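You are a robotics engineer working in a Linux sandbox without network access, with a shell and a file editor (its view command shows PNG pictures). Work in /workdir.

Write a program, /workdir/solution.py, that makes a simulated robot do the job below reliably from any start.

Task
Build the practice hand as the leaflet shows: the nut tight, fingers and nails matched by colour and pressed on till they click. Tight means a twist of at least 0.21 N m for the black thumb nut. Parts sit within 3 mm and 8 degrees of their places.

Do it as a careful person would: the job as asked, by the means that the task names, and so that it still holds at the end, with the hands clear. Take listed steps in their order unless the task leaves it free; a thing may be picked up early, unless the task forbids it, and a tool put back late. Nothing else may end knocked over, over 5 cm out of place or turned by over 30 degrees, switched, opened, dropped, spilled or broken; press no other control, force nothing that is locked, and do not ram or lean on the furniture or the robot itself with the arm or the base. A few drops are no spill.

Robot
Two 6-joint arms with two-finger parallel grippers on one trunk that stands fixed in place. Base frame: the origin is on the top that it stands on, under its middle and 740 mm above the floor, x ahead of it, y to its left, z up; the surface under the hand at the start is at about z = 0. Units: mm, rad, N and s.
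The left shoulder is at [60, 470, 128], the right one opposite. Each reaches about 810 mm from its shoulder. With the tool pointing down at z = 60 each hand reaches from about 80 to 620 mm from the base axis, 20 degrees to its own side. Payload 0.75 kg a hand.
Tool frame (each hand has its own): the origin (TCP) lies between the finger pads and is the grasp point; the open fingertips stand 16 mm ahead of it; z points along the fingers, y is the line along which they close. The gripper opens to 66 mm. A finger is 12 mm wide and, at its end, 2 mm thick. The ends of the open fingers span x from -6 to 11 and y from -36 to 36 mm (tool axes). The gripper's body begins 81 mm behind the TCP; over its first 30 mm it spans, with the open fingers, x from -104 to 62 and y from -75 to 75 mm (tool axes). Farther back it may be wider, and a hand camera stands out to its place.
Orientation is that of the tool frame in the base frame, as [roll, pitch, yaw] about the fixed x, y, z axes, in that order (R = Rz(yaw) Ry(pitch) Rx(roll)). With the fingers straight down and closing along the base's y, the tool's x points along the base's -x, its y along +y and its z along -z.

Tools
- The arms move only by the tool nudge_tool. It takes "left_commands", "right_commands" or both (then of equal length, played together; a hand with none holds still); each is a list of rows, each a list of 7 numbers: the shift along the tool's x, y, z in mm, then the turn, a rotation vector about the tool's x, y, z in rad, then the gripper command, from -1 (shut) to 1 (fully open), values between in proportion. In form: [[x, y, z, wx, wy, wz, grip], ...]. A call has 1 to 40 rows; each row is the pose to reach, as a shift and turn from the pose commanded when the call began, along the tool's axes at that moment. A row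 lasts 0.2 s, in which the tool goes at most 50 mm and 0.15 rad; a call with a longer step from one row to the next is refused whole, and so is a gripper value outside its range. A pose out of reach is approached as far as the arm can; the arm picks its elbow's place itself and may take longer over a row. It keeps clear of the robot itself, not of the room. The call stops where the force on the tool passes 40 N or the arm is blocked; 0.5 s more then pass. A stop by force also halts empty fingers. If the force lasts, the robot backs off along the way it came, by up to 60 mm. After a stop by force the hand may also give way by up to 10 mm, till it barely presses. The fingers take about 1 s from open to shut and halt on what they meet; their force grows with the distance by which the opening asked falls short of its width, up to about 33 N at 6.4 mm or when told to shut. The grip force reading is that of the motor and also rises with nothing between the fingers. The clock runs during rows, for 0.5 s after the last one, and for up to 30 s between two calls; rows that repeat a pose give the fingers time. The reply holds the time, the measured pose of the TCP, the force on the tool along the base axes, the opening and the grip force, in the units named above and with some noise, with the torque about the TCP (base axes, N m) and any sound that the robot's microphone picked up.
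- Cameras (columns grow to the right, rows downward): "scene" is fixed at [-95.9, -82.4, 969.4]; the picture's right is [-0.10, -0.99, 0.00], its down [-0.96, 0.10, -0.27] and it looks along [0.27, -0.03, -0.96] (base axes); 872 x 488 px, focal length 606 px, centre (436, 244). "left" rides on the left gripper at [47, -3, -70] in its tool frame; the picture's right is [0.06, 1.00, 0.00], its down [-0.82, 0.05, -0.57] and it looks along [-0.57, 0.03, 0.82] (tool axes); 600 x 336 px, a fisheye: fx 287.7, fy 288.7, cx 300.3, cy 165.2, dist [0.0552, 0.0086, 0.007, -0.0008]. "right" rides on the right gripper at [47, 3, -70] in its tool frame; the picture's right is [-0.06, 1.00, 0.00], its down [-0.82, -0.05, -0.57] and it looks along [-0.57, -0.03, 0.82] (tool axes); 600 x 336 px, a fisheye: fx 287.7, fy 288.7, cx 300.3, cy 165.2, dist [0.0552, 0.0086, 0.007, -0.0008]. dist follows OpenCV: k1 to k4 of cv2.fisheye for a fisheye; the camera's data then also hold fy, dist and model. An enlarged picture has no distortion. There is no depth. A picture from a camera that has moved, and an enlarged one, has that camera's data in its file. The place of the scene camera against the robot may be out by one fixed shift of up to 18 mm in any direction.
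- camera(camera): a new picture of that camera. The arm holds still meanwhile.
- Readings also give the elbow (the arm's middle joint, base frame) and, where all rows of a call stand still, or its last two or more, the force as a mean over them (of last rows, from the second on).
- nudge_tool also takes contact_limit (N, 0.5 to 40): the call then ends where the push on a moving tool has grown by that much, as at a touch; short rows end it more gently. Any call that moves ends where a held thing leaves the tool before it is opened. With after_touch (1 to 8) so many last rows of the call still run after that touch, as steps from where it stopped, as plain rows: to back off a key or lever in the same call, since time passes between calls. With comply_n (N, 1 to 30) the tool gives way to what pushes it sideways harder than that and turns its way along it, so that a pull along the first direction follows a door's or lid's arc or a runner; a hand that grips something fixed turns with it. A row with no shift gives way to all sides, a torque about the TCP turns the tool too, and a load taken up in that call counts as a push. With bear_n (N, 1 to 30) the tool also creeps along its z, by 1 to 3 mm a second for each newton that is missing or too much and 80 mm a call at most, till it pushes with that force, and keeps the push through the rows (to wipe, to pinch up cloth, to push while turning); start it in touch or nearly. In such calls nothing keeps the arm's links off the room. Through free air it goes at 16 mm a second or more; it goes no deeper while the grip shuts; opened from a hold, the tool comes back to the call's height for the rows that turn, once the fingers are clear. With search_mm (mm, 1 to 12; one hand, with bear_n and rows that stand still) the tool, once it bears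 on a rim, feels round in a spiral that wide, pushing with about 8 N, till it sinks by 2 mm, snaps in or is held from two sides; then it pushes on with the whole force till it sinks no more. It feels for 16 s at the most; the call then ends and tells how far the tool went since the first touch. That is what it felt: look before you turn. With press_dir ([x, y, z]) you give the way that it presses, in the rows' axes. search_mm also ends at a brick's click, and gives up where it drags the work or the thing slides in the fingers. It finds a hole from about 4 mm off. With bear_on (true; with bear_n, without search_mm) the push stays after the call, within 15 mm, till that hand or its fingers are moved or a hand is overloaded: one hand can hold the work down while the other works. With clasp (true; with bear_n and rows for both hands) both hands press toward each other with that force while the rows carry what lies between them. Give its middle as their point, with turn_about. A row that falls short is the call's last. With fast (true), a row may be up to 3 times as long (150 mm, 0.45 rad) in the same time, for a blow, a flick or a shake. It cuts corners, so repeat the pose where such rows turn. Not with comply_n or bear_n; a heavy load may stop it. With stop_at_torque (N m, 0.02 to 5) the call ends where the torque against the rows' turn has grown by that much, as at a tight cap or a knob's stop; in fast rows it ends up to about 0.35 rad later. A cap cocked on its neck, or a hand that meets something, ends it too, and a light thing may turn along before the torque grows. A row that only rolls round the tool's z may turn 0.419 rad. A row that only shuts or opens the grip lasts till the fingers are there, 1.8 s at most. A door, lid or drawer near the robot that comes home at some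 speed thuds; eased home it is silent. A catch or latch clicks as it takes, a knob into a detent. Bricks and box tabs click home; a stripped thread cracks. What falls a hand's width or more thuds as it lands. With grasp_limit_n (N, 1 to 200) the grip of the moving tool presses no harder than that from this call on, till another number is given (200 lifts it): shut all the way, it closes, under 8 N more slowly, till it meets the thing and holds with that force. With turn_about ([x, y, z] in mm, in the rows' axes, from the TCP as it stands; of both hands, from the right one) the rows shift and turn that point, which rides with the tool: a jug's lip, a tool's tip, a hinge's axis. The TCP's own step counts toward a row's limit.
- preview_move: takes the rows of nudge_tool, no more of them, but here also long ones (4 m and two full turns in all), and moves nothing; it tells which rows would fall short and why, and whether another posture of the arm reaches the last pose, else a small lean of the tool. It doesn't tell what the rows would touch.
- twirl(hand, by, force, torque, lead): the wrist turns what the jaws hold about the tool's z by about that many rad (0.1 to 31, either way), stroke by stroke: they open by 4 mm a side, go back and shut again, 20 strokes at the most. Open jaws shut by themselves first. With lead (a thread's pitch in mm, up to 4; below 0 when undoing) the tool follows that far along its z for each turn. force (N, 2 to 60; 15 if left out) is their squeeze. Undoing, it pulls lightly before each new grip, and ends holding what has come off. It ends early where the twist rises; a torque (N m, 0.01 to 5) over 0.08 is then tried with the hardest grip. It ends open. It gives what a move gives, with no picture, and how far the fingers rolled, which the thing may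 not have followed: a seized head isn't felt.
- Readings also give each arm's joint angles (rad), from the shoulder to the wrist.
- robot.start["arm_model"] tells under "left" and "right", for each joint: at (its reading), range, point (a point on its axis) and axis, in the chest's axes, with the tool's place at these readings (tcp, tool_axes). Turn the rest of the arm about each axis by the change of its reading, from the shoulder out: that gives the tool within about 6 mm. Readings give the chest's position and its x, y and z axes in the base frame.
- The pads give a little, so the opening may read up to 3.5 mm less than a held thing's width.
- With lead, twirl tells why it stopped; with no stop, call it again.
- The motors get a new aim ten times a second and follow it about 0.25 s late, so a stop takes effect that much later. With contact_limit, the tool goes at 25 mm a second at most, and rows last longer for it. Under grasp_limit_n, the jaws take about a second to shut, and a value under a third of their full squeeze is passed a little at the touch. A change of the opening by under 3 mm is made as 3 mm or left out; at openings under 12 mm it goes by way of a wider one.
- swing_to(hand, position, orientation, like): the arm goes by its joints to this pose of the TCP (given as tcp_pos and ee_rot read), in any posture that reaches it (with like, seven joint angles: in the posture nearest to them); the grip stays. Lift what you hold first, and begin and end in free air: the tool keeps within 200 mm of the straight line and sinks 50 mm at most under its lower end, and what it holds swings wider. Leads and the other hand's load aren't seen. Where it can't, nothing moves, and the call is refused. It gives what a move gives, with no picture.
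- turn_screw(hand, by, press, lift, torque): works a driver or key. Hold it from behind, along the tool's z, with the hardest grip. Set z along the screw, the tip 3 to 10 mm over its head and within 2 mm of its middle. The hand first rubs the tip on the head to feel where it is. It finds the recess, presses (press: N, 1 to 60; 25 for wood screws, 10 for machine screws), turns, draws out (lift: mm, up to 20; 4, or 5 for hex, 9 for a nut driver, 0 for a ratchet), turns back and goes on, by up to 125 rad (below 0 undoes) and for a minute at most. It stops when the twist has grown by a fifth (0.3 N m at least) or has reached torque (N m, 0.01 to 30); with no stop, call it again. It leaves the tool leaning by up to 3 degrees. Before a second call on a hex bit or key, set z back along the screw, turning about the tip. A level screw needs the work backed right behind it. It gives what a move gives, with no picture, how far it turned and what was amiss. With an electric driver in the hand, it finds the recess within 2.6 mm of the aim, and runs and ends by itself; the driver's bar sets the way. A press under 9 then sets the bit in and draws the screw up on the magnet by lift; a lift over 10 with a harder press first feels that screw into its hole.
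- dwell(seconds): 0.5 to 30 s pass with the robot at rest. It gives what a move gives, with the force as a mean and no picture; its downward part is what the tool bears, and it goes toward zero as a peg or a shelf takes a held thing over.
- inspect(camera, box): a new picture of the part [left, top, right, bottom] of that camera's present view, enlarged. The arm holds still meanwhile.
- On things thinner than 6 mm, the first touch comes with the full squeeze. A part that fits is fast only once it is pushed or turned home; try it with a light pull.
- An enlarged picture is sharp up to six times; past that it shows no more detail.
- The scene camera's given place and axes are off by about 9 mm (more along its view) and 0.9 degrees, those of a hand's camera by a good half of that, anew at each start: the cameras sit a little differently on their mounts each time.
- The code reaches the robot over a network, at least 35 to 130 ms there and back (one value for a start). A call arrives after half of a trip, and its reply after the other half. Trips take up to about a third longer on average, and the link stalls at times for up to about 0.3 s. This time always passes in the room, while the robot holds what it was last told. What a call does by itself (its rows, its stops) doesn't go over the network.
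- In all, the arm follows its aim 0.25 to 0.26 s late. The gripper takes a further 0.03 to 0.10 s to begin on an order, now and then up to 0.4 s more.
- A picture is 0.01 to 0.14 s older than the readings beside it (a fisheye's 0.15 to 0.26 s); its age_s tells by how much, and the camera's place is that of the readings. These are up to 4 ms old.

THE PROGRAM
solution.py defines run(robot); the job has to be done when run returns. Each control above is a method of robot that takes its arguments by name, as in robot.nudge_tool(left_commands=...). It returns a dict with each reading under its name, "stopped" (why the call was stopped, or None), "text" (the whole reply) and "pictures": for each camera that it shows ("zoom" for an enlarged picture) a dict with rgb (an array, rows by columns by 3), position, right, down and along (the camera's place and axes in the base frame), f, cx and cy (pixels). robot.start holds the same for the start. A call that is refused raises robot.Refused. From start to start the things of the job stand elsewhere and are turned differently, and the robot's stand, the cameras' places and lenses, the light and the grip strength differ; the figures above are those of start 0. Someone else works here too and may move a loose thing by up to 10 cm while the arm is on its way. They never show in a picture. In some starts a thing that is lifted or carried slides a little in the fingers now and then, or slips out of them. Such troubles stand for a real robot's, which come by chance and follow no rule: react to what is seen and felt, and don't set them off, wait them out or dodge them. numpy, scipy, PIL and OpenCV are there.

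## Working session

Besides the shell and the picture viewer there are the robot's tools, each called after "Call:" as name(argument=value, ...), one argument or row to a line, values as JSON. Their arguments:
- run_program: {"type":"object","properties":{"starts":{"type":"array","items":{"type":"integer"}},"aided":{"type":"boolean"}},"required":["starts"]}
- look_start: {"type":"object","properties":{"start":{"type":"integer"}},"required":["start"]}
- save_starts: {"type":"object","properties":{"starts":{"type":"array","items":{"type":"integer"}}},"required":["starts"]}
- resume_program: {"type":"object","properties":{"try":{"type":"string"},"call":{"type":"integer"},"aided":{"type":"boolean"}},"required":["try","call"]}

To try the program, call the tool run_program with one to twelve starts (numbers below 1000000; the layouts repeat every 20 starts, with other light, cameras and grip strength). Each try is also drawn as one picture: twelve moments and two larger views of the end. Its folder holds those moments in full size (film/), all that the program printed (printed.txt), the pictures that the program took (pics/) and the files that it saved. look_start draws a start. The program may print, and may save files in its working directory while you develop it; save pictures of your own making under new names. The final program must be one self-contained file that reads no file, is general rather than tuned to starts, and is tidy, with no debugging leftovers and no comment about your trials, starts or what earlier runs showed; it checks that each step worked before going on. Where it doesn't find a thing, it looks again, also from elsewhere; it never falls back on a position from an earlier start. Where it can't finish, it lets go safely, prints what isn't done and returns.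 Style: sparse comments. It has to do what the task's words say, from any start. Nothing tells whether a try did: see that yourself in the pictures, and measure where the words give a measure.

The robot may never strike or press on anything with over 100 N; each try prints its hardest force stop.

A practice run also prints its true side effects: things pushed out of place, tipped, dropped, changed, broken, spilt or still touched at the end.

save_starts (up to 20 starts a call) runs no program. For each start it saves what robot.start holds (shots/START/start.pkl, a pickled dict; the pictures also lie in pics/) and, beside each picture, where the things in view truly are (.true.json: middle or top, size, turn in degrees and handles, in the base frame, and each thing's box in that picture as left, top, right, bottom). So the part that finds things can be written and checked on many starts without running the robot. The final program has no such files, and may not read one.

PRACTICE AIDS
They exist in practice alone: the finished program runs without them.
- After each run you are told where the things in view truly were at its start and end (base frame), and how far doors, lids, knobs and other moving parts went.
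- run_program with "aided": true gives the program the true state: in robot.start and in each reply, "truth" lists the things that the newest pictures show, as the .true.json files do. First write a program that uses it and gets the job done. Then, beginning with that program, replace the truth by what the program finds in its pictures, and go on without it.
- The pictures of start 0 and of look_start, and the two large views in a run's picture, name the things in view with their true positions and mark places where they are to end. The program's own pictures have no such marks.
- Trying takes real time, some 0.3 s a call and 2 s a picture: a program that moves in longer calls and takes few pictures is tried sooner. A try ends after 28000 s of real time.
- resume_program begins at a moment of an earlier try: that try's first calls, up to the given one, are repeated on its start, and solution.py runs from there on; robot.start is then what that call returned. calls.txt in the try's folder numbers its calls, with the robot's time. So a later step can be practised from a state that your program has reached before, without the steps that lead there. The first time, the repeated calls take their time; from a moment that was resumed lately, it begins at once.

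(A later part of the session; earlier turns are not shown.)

```bash
cd /workdir/src; cat job.py | head -380
```

```text
# ---------------------------------------------------------------- the job

STATIONS = {"right": ((-90, -70, 170, 50, -15), (-110, -170, 110, 90, 0), (-130, -10, 120, -10, -10),
                      (-20, -50, 125, 100, 0), (-170, -90, 130, 30, 0), (-100, -40, 150, -60, -15)),
            "left": ((-90, 100, 170, -60, -15), (-170, 170, 110, -50, 0), (-30, 170, 120, -120, 0),
                     (-60, 50, 130, 0, 20), (-110, 120, 140, -90, 10), (-120, 70, 150, 0, -15))}
PECKS = np.array([(0, 0), (0, 0), (1, 0), (-1, 0), (0, 1), (0, -1), (0, 0), (2, 0), (-2, 0), (1, 1), (-1, -1), (1, -1), (-1, 1)])
STROKE, TIGHT = 2.9, .21
TABLE = (-20, 440, -450, 420)
JAW_POINTS = [(x + k * dx, y + k * dy, 16 - 10 * k) for x, dx in ((-2.7, -3.6), (2.8, 0), (8.4, 1.7))
              for y, dy in ((0, 1), (1.6, 4.5)) for k in (0, .5, 1, 2, 3)] + [(x, 42, -32) for x in (-23, 26)]
BODY_POINTS = [(x, s * y, z) for s in (-1, 1) for x, y, z in
               ((-40, 75, -81), (30, 75, -81), (-104, 25, -81), (-104, 25, -125), (-70, 25, -81), (66, 22, -58), (70, 22, -100))]


def floor_of(part):
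    return NAIL_STAND if part in NAILS else WASHER_RAIL if part is WASHER else BOARD_TOP


def roll_of(part, T):
    """How far a finger has rolled over; 0 where it is the right way up."""
    return np.arctan2(T[2, 1], T[2, 2]) if part in FINGERS and tilt_of(T) > 55 * DEG else 0


def grips(part, T):
    """Ways to hold a part that lies at T in the plate's frame: the tool's pose in its frame, the turn that it
    gets on its seat, and a cost. At a lean of -25 degrees the camera looks straight down on the fingertips."""
    back, steep, roll = np.pi, -25 * DEG, roll_of(part, T)
    raised = abs(T[2, 3] - WASHER_RAIL) < 4 and T[1, 3] > 105
    if roll:
        return [(turned(rx(np.sign(roll) * a * DEG - roll), AXIS) @ down(20, 0, AXIS[2], side), 0, -a / 60)
                for a in (-10, 0, 12, 24) for side in (0, back)]
    if part is BLOCK:
        return [(spun(a) @ down(0, 0, 8, back, lean), a, lean - steep) for a in (0, 180) for lean in (steep, 0)]
    if part is PALM:
        return [(down(9, 0, 6, back, lean), 0, lean - steep) for lean in (steep, 0)]
    if part is WASHER:
        ways = [(down(0, 0, .3, back, steep), 0)] if raised else \
            [(down(x, 0, overhang(a * DEG) - .8, back, a * DEG), -a / 40) for x, a in ((0, -3), (2.5, -10))]
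        return [(spun(a) @ grip, -a, cost + raised * abs(a) / 300) for grip, cost in ways for a in range(-180, 180, 30)]
    if part is NUT:
        return [(spun(a) @ down(0, 0, 6.5, 0, steep), b - a, 0) for a in range(15, 360, 30) for b in (120, 150, 180)]
    leans = [(a * DEG, side) for a in (-24, -12, 0, 12, 24) for side in (0, back)]
    if part in FINGERS:
        return [(down(12, 0, 8.5, side, lean), 0, .08 * side + .3 * abs(lean)) for lean, side in leans]
    return [(down(np.interp(lean * np.cos(side), (-.2, 0, .2), (-2, 0, 4)), 0, overhang(lean) - .7, side, lean),
             0, .08 * (back - side) + .8 * abs(lean)) for lean, side in leans]


class Job:
    """at: where the plate and the loose parts are; built: where the fitted parts are on the plate."""

    def __init__(self, robot):
        self.robot = robot
        self.arms = self.left, self.right = Arm(robot, "left"), Arm(robot, "right")
        self.scene_lens = robot.start["pictures"]["scene"]
        self.scene_cam = camera_pose(self.scene_lens)
        self.at, self.built, self.dropped, self.todo = {}, {PLATE: np.eye(4)}, set(), list(ORDER)
        self.busy = self.left

    def build(self):
        for part in list(self.todo):
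            try:
                if part.parent in self.built and self.put_on(part) and (part is not NUT or self.screw_down(self.right)):
                    self.todo.remove(part)
                    self.mend(part)
            except Trouble as trouble:
                print(f"Left out: {trouble}.")
            if part in self.todo and not part.colour:
                return
        if not self.todo:
            self.straighten()

    def get_ready(self):
        for _ in range(3):
            seen = self.find_plate()
            self.scene_cam = self.at[PLATE] @ inv(seen) @ self.scene_cam
            if all(self.calibrate(arm) for arm in self.arms):
                view = self.overview()
                return [self.spot(view, part, TABLE, [floor_of(part), BOARD_TOP]) for part in ORDER]
        raise Trouble("the hand cameras could not make out the jaws and the plate")

    def finish(self):
        for arm in self.arms * 2:
            try:
                self.put_back(arm)
                arm.jaws_to(max(arm.width, 36))
                self.park(arm)
            except (Trouble, self.robot.Refused) as trouble:
                print(f"While clearing away: {trouble}.")

    # ------------------------------------------------------------ looking

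    def scene(self, *areas):
        c, pictures = self.scene_lens, []
        size = np.array(c["rgb"].shape[1::-1])
        for x0, x1, y0, y1 in areas:
            X = apply(inv(self.scene_cam), [[x, y, 15] for x in (x0, x1) for y in (y0, y1)])
            p = np.clip(X[:, :2] / X[:, 2:] * c["f"] + [c["cx"], c["cy"]], 0, size)
            if np.ptp(p, axis=0).min() > 10:
                box = [int(k) for k in (*p.min(0), *p.max(0))]
                pictures.append(Picture(self.robot.inspect(camera="scene", box=box)["pictures"]["zoom"]))
        return View(pictures, self.scene_cam)

    def overview(self):
        self.park(*self.arms)
        return self.scene(*[(x, x + 265, y, y + 470) for x in (-30, 205) for y in (-470, -40)])

    def close_up(self, plate):
        x, y = apply(plate, PLATE.middle)[:2]
        return self.scene((x - 135, x + 135, y - 120, y + 120))

    def find_plate(self):
        """Sets the plate where the scene camera's rays meet the board; gives its pose as that camera sees it."""
        grid = np.mgrid[130:360:8, -160:130:8, -40:41:4].reshape(3, -1).T
        poses = np.array([flat(x, y, 0, a * DEG) @ shift(84.5) for x, y, a in grid])
        self.park(*self.arms)
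        for margin in (0, 40, 80):
            found = search_plate(self.scene((40 - margin, 460, -330 - margin, 290 + margin)), poses)
            if found.share("edge") > .4:
                break
        else:
            raise Trouble("the plate was not found")
        seen = fit(self.close_up(found.T), self.assembly(), found.T, (20, 20, 20, .7, .7, 5), 3,
                   levelled(found.T, PLATE.middle), PLATE.middle).T
        eye, middle = self.scene_cam[:3, 3], apply(seen, PLATE.middle)
        middle = eye + (middle - eye) * (PLATE.middle[2] - eye[2]) / (middle[2] - eye[2])
        self.at[PLATE] = flat(*middle, yaw_of(seen)) @ shift(*-PLATE.middle)
        return seen

    def calibrate(self, arm):
        """Looks at the plate from several sides to learn where the readings truly put the hand."""
        plate, sightings, mount, misfit = self.at[PLATE], [], None, np.inf
        arm.jaws_to(30)
        for x, y, z, yaw, lean in STATIONS[arm.name]:
            arm.move(plate @ down(x, y, z, yaw * DEG, lean * DEG))
            if mount is None:
                if not calibrate_camera(arm):
                    continue
                mount = arm.mount
            view = arm.look(around(PLATE, plate, 8 if sightings else 45))
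            errors = scatter((4, 4, 4, 1, 1, 1), 500) if sightings else scatter((16, 16, 14, 4, 4, 3), 8000)
            found = search_plate(view, view.cam @ errors @ inv(view.cam) @ plate)
            if PLATE.match(found) > GOOD and found.count() > 100:
                sightings.append((arm.q, plate @ inv(found.T) @ view.cam))
                misfit = calibrate_joints(arm, sightings, mount)
            if len(sightings) == 4:
                break
        self.park(arm)
        return len(sightings) > 2 and misfit < 10

    def spot(self, view, part, area, floors, avoid=(), rolled=False):
        """Searches a view for the part, lying at one height after another."""
        kind, best, enough = ROLLED.get(part) if rolled else part, None, GOOD
        others = [disc for p, T in self.places(part, PLATE).items() for disc in footprint(p, T)
                  if rolled or p in FINGERS and part in FINGERS and p in self.built]
        for k, floor in enumerate(floors if kind else ()):
            if all(abs(floor - other) > 4 for other in floors[:k]):
                found = search(view, kind, area, floor, others + list(avoid))
                if found and kind.match(found) > enough:
                    best, enough = found, kind.match(found)
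            if best and (enough > .85 or part not in self.dropped):
                break
        if best:
            self.at[part] = best.T
        return bool(best)

    def look_for(self, arm, part):
        """Looks with the hand's camera where the part is thought to be, from two sides if need be."""
        T, margin, views = self.at[part], 45 if part in self.dropped else 14, []
        (x, y, z), r = apply(T, part.middle), part.size + margin
        area = (x - r, x + r, y - r, y + r)
        floors = [z - part.middle[2], floor_of(part), BOARD_TOP, 0, PLATE_TOP] + [30, 42, 54, 62] * (part in self.dropped)
        over = shift(z=60) @ T @ self.choose_grip(arm, part)[1]
        for stand in (over, over @ shift(-45, 0, -25)):
            self.travel(arm, stand, 110)
            views.append(arm.look(around(part, T, margin)).behind([(self.assembly(), self.at[PLATE])]))
            if self.spot(views[-1], part, area, floors):
                return True
        return any(self.spot(view, part, area, floors[:5], rolled=True) for view in views)

    def sweep(self, part):
        """Views of the table, from above and then from each hand, with the area and the heights to search."""
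        yield self.overview(), TABLE, [floor_of(part), BOARD_TOP]
        for arm in self.arms[::-1] if part.colour else self.arms:
            self.park(self.other(arm))
            for x, y in ((x, y * arm.side) for y in (290, 170, 50) for x in (145, 320)):
                self.travel(arm, down(x, y, 150, -arm.side * np.pi / 2, -25 * DEG), 150)
                view = arm.look(ball((x, y, 10), 120))
                yield view, (x - 115, x + 115, y - 90, y + 90), [floor_of(part), BOARD_TOP, PLATE_TOP, 54]

    def locate(self, part, avoid):
        return any(self.spot(view, part, area, floors, avoid, rolled)
                   for view, area, floors in self.sweep(part) for rolled in (False, True))

    def sight(self, arm, spot, size=22, extra=None):
        """Measures the assembly round a spot of it, and the part in the jaws; extra is one more (part, place) on it."""
        for _ in range(3):
            plate = self.at[PLATE]
            near = [(arm.load, arm.tool @ arm.held)] if arm.load else [(extra[0], plate @ extra[1])] if extra else []
            view = arm.look(*[around(p, T, 5) for p, T in near], ball(apply(plate, spot), size), wide=True)
            if arm.load:
                self.in_hand(arm, view, 1)
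                view, near = view.behind([(arm.load.features, arm.tool @ arm.held)]), []
            for sigma, gap in (((2, 2, 1.5, .4, .4, .6), 1.5), ((7, 7, 2, .4, .4, 3), 4)):
                found = refind(view.behind([(p.features, T) for p, T in near]), self.assembly(), plate, sigma, spot, gap=gap)
                if found.share() > FAIR:
                    self.at[PLATE] = found.T
                    return view
            stand = shift(z=25) @ inv(plate) @ arm.tool
            self.find_plate()
            self.travel(arm, self.at[PLATE] @ stand, 130)
        raise Trouble("the hand on the plate was not recognised")

    def in_hand(self, arm, view, sigma):
        for s in (sigma, 4):
            found = refind(view, arm.load.features, arm.tool @ arm.held, np.repeat([s, 2 * s], 3), apply(inv(arm.held), TIP))
            if found.share() > GOOD:
                break
        if found.share() < POOR:
            raise Trouble(f"the {arm.load.name} has shifted in the jaws")
        arm.held = inv(arm.tool) @ found.T

    def check_hold(self, arm):
        part = arm.load
        slid = norm(apply(inv(arm.held), TIP) - apply(arm.grasp, TIP))
        if tilt_of(arm.grasp @ arm.held) > (22 if part in NAILS else 13) * DEG or slid > 3 + part.size / 18 + 2 * (part in NAILS):
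            raise Trouble(f"the {part.name} has shifted in the jaws")

    def places(self, *apart):
        known = {**self.at, **{p: self.at[PLATE] @ T for p, T in self.built.items()}}
        return {p: T for p, T in known.items() if p not in apart}

    def things(self, *apart):
        return [(p.features, T) for p, T in self.places(*apart).items()]

    def assembly(self):
        return [f.moved(T) for p, T in self.built.items() for f in p.features]

    # ------------------------------------------------------------ moving

    def other(self, arm):
        return self.left if arm is self.right else self.right

    def park(self, *arms):
        for arm in arms:
            rest = down(310, 420 * arm.side, 230)
            if norm(arm.tip - apply(rest, TIP)) > 30:
                self.travel(arm, rest, 130)

    def travel(self, arm, T, height):
        """Up, across with the fingertips at least at height, and down to T."""
        a, b = arm.tip, apply(T, TIP)
        if norm((a - b)[:2]) < 15 and norm(logr(arm.tool[:3, :3].T @ T[:3, :3])) < .25:
            return arm.move(T)
        if a[2] < height - 3:
            arm.lift(height - a[2])
        arm.resync()
        arm.move(*[shift(z=height - b[2]) @ T] * int(b[2] < height - 3), T)

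    def descend(self, arm, T):
        """Down on T in ever smaller steps, so as not to pass it; stops at a touch."""
        arm.settle(shift(z=5) @ T, within=.7)
        free = arm.force[2]
        for _ in range(12):
            height = arm.miss(T)[1]
            if height < .7 or arm.force[2] > free + 6 or not arm.creep(max(.7 * height, 1)):
                break
        arm.rest()

    def room(self, arm, T, width, *apart):
        """Clearance of the gripper at T: 1 is ample, 0 is touching."""
        tips = [(x, s * (width / 2 + y), z) for s in (-1, 1) for x, y, z in JAW_POINTS]
        P = apply(T, np.vstack([tips, BODY_POINTS]))
        back = arm.shoulder @ inv(arm.base)
        x, y, z = apply(back, P).T
        foot = max(395, *(apply(back @ U, p.hull)[:, 0].max() + 16 for p, U in self.places().items()))
        leaflet, pole, bases = (foot + .66 * z - x) / 1.2, np.hypot(x, y), np.hypot(x - 60, np.abs(y) - 470)
        gap = np.min([leaflet, pole - np.where(z < 30, 55, 35), bases - np.where(z < 35, 125, 90)], axis=0)
        gap[len(tips):] = np.minimum(gap[len(tips):], P[len(tips):, 2] - BOARD_TOP)
        for feats, U in self.things(*apart):
            local = apply(inv(U), P)
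            for f in feats:
                if f.solid:
                    gap = np.minimum(gap, (local @ f.planes[:, :3].T + f.planes[:, 3]).max(1))
        return min(gap[:len(tips)].min() / 4, gap[len(tips):].min() / 20, 1)

    # ------------------------------------------------------------ picking up

    def choose_grip(self, arm, part):
        """The way to hold the part with the most reach and room at both ends, as (worth, grip, turn on the seat)."""
        def worth(grip, turn, cost):
            T, goal = self.at[part] @ grip, self.at[PLATE] @ self.home(part, turn) @ grip
            good = min(arm.margin(T, .22) / .12, arm.margin(shift(z=60) @ T, .22) / .12, self.room(arm, T, part.opening, part))
            if not roll_of(part, self.at[part]):
                good = min(good, arm.margin(goal) / .12, arm.margin(shift(z=max(35, part.rise + 15)) @ goal) / .12,
                           self.room(arm, goal, part.opening, *self.at) + .5)
            return good - cost - .3 * tilt_of(T @ DOWN) - .005 * abs(arm.solve(T)[5] - arm.q[5])
        ways = [(worth(*way), *way[:2]) for way in grips(part, inv(self.at[PLATE]) @ self.at[part])]
        ways.sort(key=lambda way: -way[0])
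        return next((way for way in ways[:12] if way[0] < -1 or arm.fits(self.at[part] @ way[1])), ways[0])

    def fetch(self, part):
        """Finds the part and takes it up with the arm that suits; gives the turn that it is to get on its seat."""
        empty = []
        for _ in range(10):
            if part not in self.at and not self.locate(part, empty):
                if not empty:
                    raise Trouble(f"the {part.name} was not found")
                empty = []
                continue
            usual = self.right if part.colour else self.left
            arm = self.busy = max(self.arms, key=lambda arm: self.choose_grip(arm, part)[0] + .5 * (arm is usual))
            self.park(self.other(arm))
            arm.jaws_to(part.opening, 15 if part is WASHER else 200)
            if not self.look_for(arm, part):
                empty.append((apply(self.at.pop(part), part.middle), 6))
                continue
            worth, grip, turn = self.choose_grip(arm, part)
            if worth > -1.5 and self.pick(arm, part, grip):
                if not roll_of(part, self.at[part]):
                    self.in_hand(arm, arm.look(around(part, arm.tool @ arm.held, 4)), 1.5)
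                    self.check_hold(arm)
                    return turn
                self.roll_over(arm, part)
        raise Trouble(f"the {part.name} could not be picked up")

    def pick(self, arm, part, grip):
        kind = ROLLED[part] if roll_of(part, self.at[part]) else part
        self.travel(arm, shift(z=16) @ self.at[part] @ grip, self.at[part][2, 3] + 60)
        view = arm.look(around(part, self.at[part], 3)).behind([(self.assembly(), self.at[PLATE])])
        found = refind(view, kind.features, self.at[part], (1.5, 1.5, 1.5, .4, .4, 1.5), part.middle, kind.match)
        if kind.match(found) < (GOOD if kind is part else POOR):
            return False
        self.at[part] = found.T
        self.descend(arm, arm.pose_at(arm.solve(found.T @ grip)))
        arm.jaws_to(0)
        if not -4.5 < arm.width - kind.width < 2.5:
            self.release(arm, part, part.opening)
            return False
        arm.load, arm.grasp = part, grip
        arm.held = twist(untwist(inv(arm.tool) @ found.T @ grip) * [1, 0, 1, 0, 1, 0]) @ inv(grip)
        arm.lift(25, 10)
        return True

    def roll_over(self, arm, part):
        """Sets a finger that lay on its side or back down with the tool tilted, so that it drops a quarter turn on."""
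        def worth(place):
            T = place @ tilted
            free = min(norm((U[:3, 3] - apply(place, part.middle))[:2]) - p.size for p, U in self.places(part).items())
            return min(arm.margin(T) / .2, arm.margin(shift(z=90) @ T) / .2, self.room(arm, T, part.opening, part), free / 50)
        way = -np.sign(roll_of(part, self.at[part]))
        tilted = shift(z=1.5) @ turned(rx(way * 46 * DEG), AXIS) @ down(20, 0, AXIS[2], np.pi * (arm.grasp[0, 0] > 0))
        place = max((self.at[PLATE] @ flat(x, s * y, BOARD_TOP, a * DEG) @ shift(*-part.middle[:2]) for x in range(-160, 30, 30)
                     for y in (150, 180, 210, 240) for s in (-1, 1) for a in range(0, 360, 45)), key=worth)
        self.travel(arm, shift(z=16) @ place @ tilted, 130)
        self.descend(arm, place @ tilted)
        arm.load, self.at[part] = None, place
        self.dropped.add(part)
        arm.jaws_to(arm.width + 6)
        arm.move(*(place @ shift(0, -way * y, z) @ tilted for y, z in ((12, 4), (20, 50))), speed=6, free=False)

    def put_back(self, arm):
        """Sets the held part down where it lay, as level as the room there allows."""
        part = arm.load
        if not part:
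            return
        for share in (1, .7, .4, 0):
            T = self.at[part] @ arm.grasp @ twist(share * untwist(inv(arm.held @ arm.grasp)))
            T = shift(z=apply(self.at[part], part.hull)[:, 2].min() - apply(T @ arm.held, part.hull)[:, 2].min()) @ T
            if arm.margin(T) > 0 and self.room(arm, T, part.width, part) > .3:
                break
        try:
            self.travel(arm, shift(z=16) @ T, 112)
            self.descend(arm, T)
        except Trouble as trouble:
            print(f"On the way back: {trouble}.")
        self.dropped.add(part)
        self.release(arm, part)
```

```bash
cd /workdir/src; sed -n 381,700p job.py
```

```text
    def release(self, arm, part, opening=None):
        arm.load = None
        arm.jaws_to(opening or part.leeway)
        arm.lift(28 if part.colour else max(35, STUD_TOP + 20 - arm.tip[2]))

    # ------------------------------------------------------------ putting on

    def home(self, part, turn=0):
        return self.built[part.parent] @ part.home @ spun(turn)

    def put_on(self, part):
        """Fits a part, taking it up anew where it slips or will not go on; tells whether it is fast."""
        for _ in range(6):
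            home = None
            try:
                home = self.home(part, self.fetch(part))
                self.busy.clicked = False
                if part.colour:
                    self.measure_parent(self.busy, part)
                self.insert(self.busy, part, home)
                self.busy.rest()
            except Slip as slip:
                print(f"Once more: {slip}.")
            except Trouble as trouble:
                if part not in self.at:
                    raise
                print(f"Once more: {trouble}.")
                self.put_back(self.busy)
                continue
            arm = self.busy
            T = arm.tool @ arm.held
            over = home is not None and norm((T - self.at[PLATE] @ home)[:2, 3]) < 4
            self.release(arm, part)
            if over and self.secure(arm, part, home):
                return arm.clicked or not part.colour
            self.dropped.add(part)
            self.at[part] = levelled(T, part.middle) if over else flat(*T[:2, 3], floor_of(part), yaw_of(T))
        raise Trouble(f"the {part.name} could not be fitted")

    def measure_parent(self, arm, part):
        """Measures the peg or slot from beside it, where the held part leaves it in sight."""
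        parent = part.parent
        beside = self.at[PLATE] @ self.home(part) @ shift(18, 0, 22) @ inv(arm.held)
        self.travel(arm, beside, 100)
        arm.settle(beside, within=3)
        view = self.sight(arm, self.home(part)[:3, 3])
        found = refind(view.behind(self.things(parent, part)), parent.features, self.at[PLATE] @ self.built[parent],
                       (.7, .7, .3, .3, .3, .5), part.home[:3, 3])
        if found.share() > FAIR:
            self.built[parent] = inv(self.at[PLATE]) @ found.T

    def insert(self, arm, part, home):
        """Lines the part up and lowers it; where it catches, it is lifted and tried a little aside."""
        mouth = home[:3, 3] if part.colour else np.array([0, 0, STUD_TOP])
        nose_up = turned(ry(-2 * DEG * (part in NAILS)), (0, 0, -part.rise))
        height, aside = part.rise, 4 * (part in FINGERS) * (self.at[PLATE] @ home)[:2, 0]  # away from the palm's edge
        for peck in PECKS * (.45 if part.colour else .8):
            for clear in (3.5, None) if part.colour else (10, 3.5, None):
                self.check_hold(arm)
                seat = self.at[PLATE] @ home @ shift(*peck) @ nose_up @ inv(arm.held)
                point = apply(arm.held, (0, 0, -part.rise) if part in NAILS else apply(inv(home), (*mouth[:2], home[2, 3])))
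                if arm.margin(shift(z=height) @ seat) < -.02:
                    raise Trouble(f"the {part.name} is held askew")
                if clear == 10:
                    self.travel(arm, shift(z=height + clear) @ seat, 112)
                elif clear:
                    arm.settle(shift(*aside / 2, height + clear) @ seat, point, 1, aside)
                if clear:
                    self.sight(arm, mouth)
            if part.colour:
                if self.plug(arm, seat, point, home, aside):
                    return
            else:
                arm.settle(shift(z=height + 3.5) @ seat, point, .45)
                left = self.lower(arm, seat, point, 4 if part is WASHER else 2)
                if left < 2.2:
                    return
                height = min(arm.miss(seat, point)[1], part.rise)
        raise Trouble(f"the {part.name} would not go on")

    def lower(self, arm, seat, point, until):
        """Down the stud with a light push, wriggling where it catches; gives how far it stays over until."""
        stalls, last, trim, rise = 0, np.inf, np.zeros(2), arm.load.rise
        while True:
            miss = apply(arm.tool, point) - apply(seat, point)
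            stalls = stalls + 1 if miss[2] > last - 1.5 else 0
            if miss[2] < until + 2.2 * bool(stalls) or stalls > 4 * (miss[2] < rise - 3) or arm.adrift:
                return miss[2] - until
            trim, last = np.clip(trim - .5 * miss[:2], -3, 3), miss[2]
            T = shift(*trim, miss[2] - (7 if miss[2] > rise - 3 else 14 if stalls else 10)) @ seat
            wriggle = [turned(rz(1.5 * DEG * d[0]), apply(T, point)) @ shift(*d) @ T
                       for d in ring(0, 0, 0, min(stalls, 3), 6, stalls)] if stalls > 1 else []
            arm.sink(T, *wriggle, T)

    def plug(self, arm, seat, point, home, aside):
        """Sets a finger or nail down gently until it stands true, and works it in; tells whether it is well in."""
        rise, trim = arm.load.rise, np.zeros(2)
        for _ in range(6):
            arm.settle(shift(*trim, rise + 2.8) @ seat, point, .5, aside)
            arm.creep(arm.miss(seat, point)[1] - rise + 2)
            miss = apply(arm.tool, point) - apply(seat, point)
            if norm(miss[:2]) < .6 or miss[2] < rise - 1.8:
                break
            trim = np.clip(trim - .4 * miss[:2], -1, 1)
        for enough in (3, 1.2):
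            for force in (5, 8, 11, 14, 17, 20, 23):
                height = arm.miss(seat, point)[1]
                if height < enough or force > 12 and height > rise - .6 or arm.clicked or not arm.push(force, .024):
                    break
            arm.rest()
            self.sight(arm, home[:3, 3])
            x, y, z = (inv(self.at[PLATE] @ home) @ arm.tool @ arm.held)[:3, 3]
            if arm.clicked or z < rise - (1.4 if np.hypot(x, y) < .6 and force > 20 else 2.2):
                return True
            if z > rise - .8 or np.hypot(x, y) > 1.5:
                break
        return False

    def secure(self, arm, part, home):
        """Presses a finger or nail until it clicks, and tells whether the part sits in its place."""
        for force, back in ((28, .8), (31, 2), (31, -.5), (34, 1)):
            if not part.colour or arm.clicked:
                break
            self.mend(part)
            off = self.offset(arm, part, home @ shift(z=2))
            if off is None or norm(off[:2]) > 3:
                return False
            if part in FINGERS and abs(off[5]) > 1.5 * DEG:
                self.release(self.pinch(part, home), part)
            arm.clicked = self.press(part, home @ shift(-back * (part in NAILS)), force)
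        for _ in range(2):
            off = self.offset(arm, part, home)
            if part.colour or off is not None and norm(off[:2]) < 2.5 and off[2] < 2.8 and norm(off[3:5]) < 6 * DEG:
                self.built[part] = home if off is None else home @ flat(*off[:2], 0, off[5])
                return True
            arm.lift(20)
        return False

    def mend(self, near):
        """After a pop, presses the fitted fingers and nails, the likeliest first, until one clicks anew."""
        fitted = sorted((p for p in ORDER if p.colour and p not in self.todo),
                        key=lambda p: (p is not near.parent, norm((self.built[p] - self.home(near))[:2, 3])))
        for part in fitted + fitted[:1]:
            if self.left.clicks + self.right.clicks >= len(fitted):
                return
            if part in FINGERS:
                self.release(self.pinch(part, self.built[part]), part)
            self.press(part, self.built[part] @ shift(-1. * (part in NAILS)), 33)
        self.todo += fitted[:len(fitted) - self.left.clicks - self.right.clicks]

    def offset(self, arm, part, place):
        """How the part lies against a place on the plate, or None where it is not seen there."""
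        if norm(arm.tip - apply(self.at[PLATE] @ place, part.middle)) > 150:
            self.park(self.other(arm))
            self.travel(arm, self.at[PLATE] @ place @ shift(z=28) @ inv(arm.held), 110)
        view = self.sight(arm, apply(place, part.middle), 70, (part, place))
        T = self.at[PLATE] @ place
        found = refind(view.behind(self.things(part)), part.features, T, (1, 1, 2, 2, 2, 2), part.middle)
        return untwist(inv(T) @ found.T) if found.share() > FAIR else None

    def hover(self, part, place, ways):
        """Brings the open hand that suits best over one of these tool poses on a part; gives the arm and that pose."""
        def worth(way):
            arm, T = way[0], self.at[PLATE] @ way[1]
            reach = min(arm.margin(T), arm.margin(shift(z=35) @ T)) / .12
            room = self.room(arm, shift(z=14) @ T, part.leeway, part)
            return min(reach, room) + .1 * (arm is self.right) - .01 * abs(arm.solve(T)[5] - arm.q[5])
        arm, T = max(((arm, place @ way) for arm in self.arms for way in ways), key=worth)
        self.park(self.other(arm))
        arm.jaws_to(part.leeway, 200)
        self.travel(arm, self.at[PLATE] @ shift(z=20) @ T, 100)
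        self.sight(arm, place[:3, 3], 40, (part, place))
        return arm, self.at[PLATE] @ T

    def press(self, part, place, force):
        """Pushes on the part over its peg with the upright, shut jaws set across it; tells whether it clicked."""
        top = PAD_END + (14.5 if part in FINGERS else 6)
        arm, T = self.hover(part, place, [down(0, 0, top, a) for a in (-np.pi / 2, np.pi / 2)])
        arm.clicked = False
        arm.jaws_to(0)
        arm.settle(shift(z=7) @ T, within=.7)
        arm.creep(arm.miss(T)[1])
        for push in np.linspace(7, force, 8):
            if arm.clicked or arm.miss(T)[1] < -4 or not arm.push(push, .015):
                break
        arm.rest()
        arm.lift(32)
        arm.jaws_to(part.leeway)
        return arm.clicked

    def pinch(self, part, place):
        """Shuts the jaws on the palm or a finger, which squares one that has not clicked yet; gives the arm."""
        arm, T = self.hover(part, place, [down(11 * (part in FINGERS), 0, 9, side) for side in (0, np.pi)])
        self.descend(arm, T)
        arm.jaws_to(0)
        arm.rest()
        return arm

    def straighten(self):
        """The palm has play on its pins: twists it until the nails lie as near to their places as they can."""
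        for _ in range(4):
            self.park(*self.arms)
            skew, worst = self.measure_hand()
            if worst < 2 or abs(skew) < .3 * DEG:
                return
            arm, way = self.pinch(PALM, self.built[PALM]), np.sign(skew)
            for _ in range(24):
                arm.play([arm.aim + [0, 0, 0, 0, 0, .008 * way]] * 3)
                if abs(arm.torque[2]) > 1.7 or self.measure_hand()[0] * way < .25 * DEG:
                    break
            arm.rest()
            self.release(arm, PALM)

    def measure_hand(self):
        """The angle by which the nails as a whole are turned about the stud, and the most that one is off its place."""
        view, marks = self.close_up(self.at[PLATE]), []
        plate = refind(view.behind(self.things(PLATE)), PLATE.features, self.at[PLATE], (3, 3, 2, .2, .2, 2), PLATE.middle).T
        for finger, nail in zip(FINGERS, NAILS):
            place, middle = PALM.home @ finger.home, apply(nail.home, nail.middle)
            feats = finger.features + [f.moved(nail.home) for f in nail.features]
            found = refind(view, feats, plate @ place, (1.5, 2.5, .3, .2, .2, 3))
            if found.share() > FAIR:
                self.built[finger] = inv(plate) @ found.T
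                self.built[nail] = self.built[finger] @ nail.home
                marks.append((apply(inv(place) @ self.built[finger], middle)[1], norm(apply(place, middle)[:2])))
        aside, levers = np.transpose(marks or [(0, 1)])
        skew = min(np.linspace(-3, 3, 121) * DEG, key=lambda a: np.abs(aside - a * levers).max())
        self.built[PALM] = PALM.home @ pose(rz(skew))
        return skew, np.abs(aside).max()

    # ------------------------------------------------------------ the nut

    def screw_down(self, arm):
        """Runs the nut down its thread stroke by stroke; tells whether it came tight."""
        self.park(self.left)
        arm.jaws_to(NUT.opening, 200)
        self.travel(arm, self.at[PLATE] @ NUT.home @ down(0, 0, 30, 200 * DEG), 120)
        self.sight(arm, (0, 0, STUD_TOP), 70)
        friction, twists, stops = [], [], 0
        for _ in range(18):
            self.grip_nut(arm, -TIP[0] - .5)
            if arm.roll(STROKE, .1, PITCH * (STROKE - arm.q[5]) / 2 / np.pi, stop_at_torque=.12):
                friction.append(arm.torque[2])
                continue
            self.grip_nut(arm, -.7)
            stops += 1
            if self.built[NUT][2, 3] < NUT_SEAT + 2.5 or stops > 2:
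                twists.append(self.tighten(arm, np.clip(np.median(friction or [.1]), .03, .2)))
                if max(twists) > TIGHT + .07 or len(twists) > 2 and max(twists) > TIGHT + .02:
                    break
        self.release(arm, NUT)
        return max(twists, default=0) > TIGHT

    def grip_nut(self, arm, offset):
        """Takes the nut across two flats with the wrist wound back."""
        for _ in range(4):
            arm.jaws_to(NUT.opening)
            arm.resync()
            arm.roll(-STROKE, .4)
            nut = self.at[PLATE] @ self.built[NUT]
            found = refind(arm.look(around(NUT, nut, 5)), NUT.features, nut, (2, 2, 1.5, .5, .5, 12), NUT.middle)
            if found.share() < FAIR:
                arm.lift(max(STUD_TOP + 20 - arm.tip[2], 3))
                self.sight(arm, (0, 0, STUD_TOP), 70)
                continue
            nut = levelled(found.T, NUT.middle)
            self.at[PLATE] = shift(*(nut - self.at[PLATE])[:2, 3]) @ self.at[PLATE]
            self.built[NUT] = inv(self.at[PLATE]) @ nut
            turns = [arm.solve(nut @ spun(a) @ down(offset, 0, 7.5)) for a in range(15, 360, 30)]
            T = arm.pose_at(min(turns, key=lambda q: abs(q[5] + STROKE - .17)))
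            side, height = arm.miss(T)
            if side > .9 or abs(height) > 2:
                arm.settle(T, within=.6)
                arm.rest()
            else:
                arm.roll(arm.solve(T)[5], .1)
            arm.jaws_to(0)
            if abs(arm.width - NUT.width) < 3.5:
                return
        raise Trouble("the thumb nut could not be gripped on its stud")

    def tighten(self, arm, friction):
        """Twists on in small steps; gives the most that it held, less the wrist's own friction."""
        twists = [0.]
        while len(twists) < 26 and np.mean(twists[-2:]) < TIGHT + .13:
            arm.play([arm.aim + [0, 0, 0, 0, 0, .025]] * 3)
            twists.append(arm.torque[2] - friction)
        arm.roll(arm.q[5], .1)
        return np.convolve(twists, [.5, .5]).max()


def run(robot):
    job = Job(robot)
    try:
        job.get_ready()
        job.build()
    except Exception as trouble:
        print(f"Stopped: {trouble}.")
    job.finish()
    print(f"Not done: {', '.join(part.name for part in job.todo)}." if job.todo else "The practice hand is built.")
```

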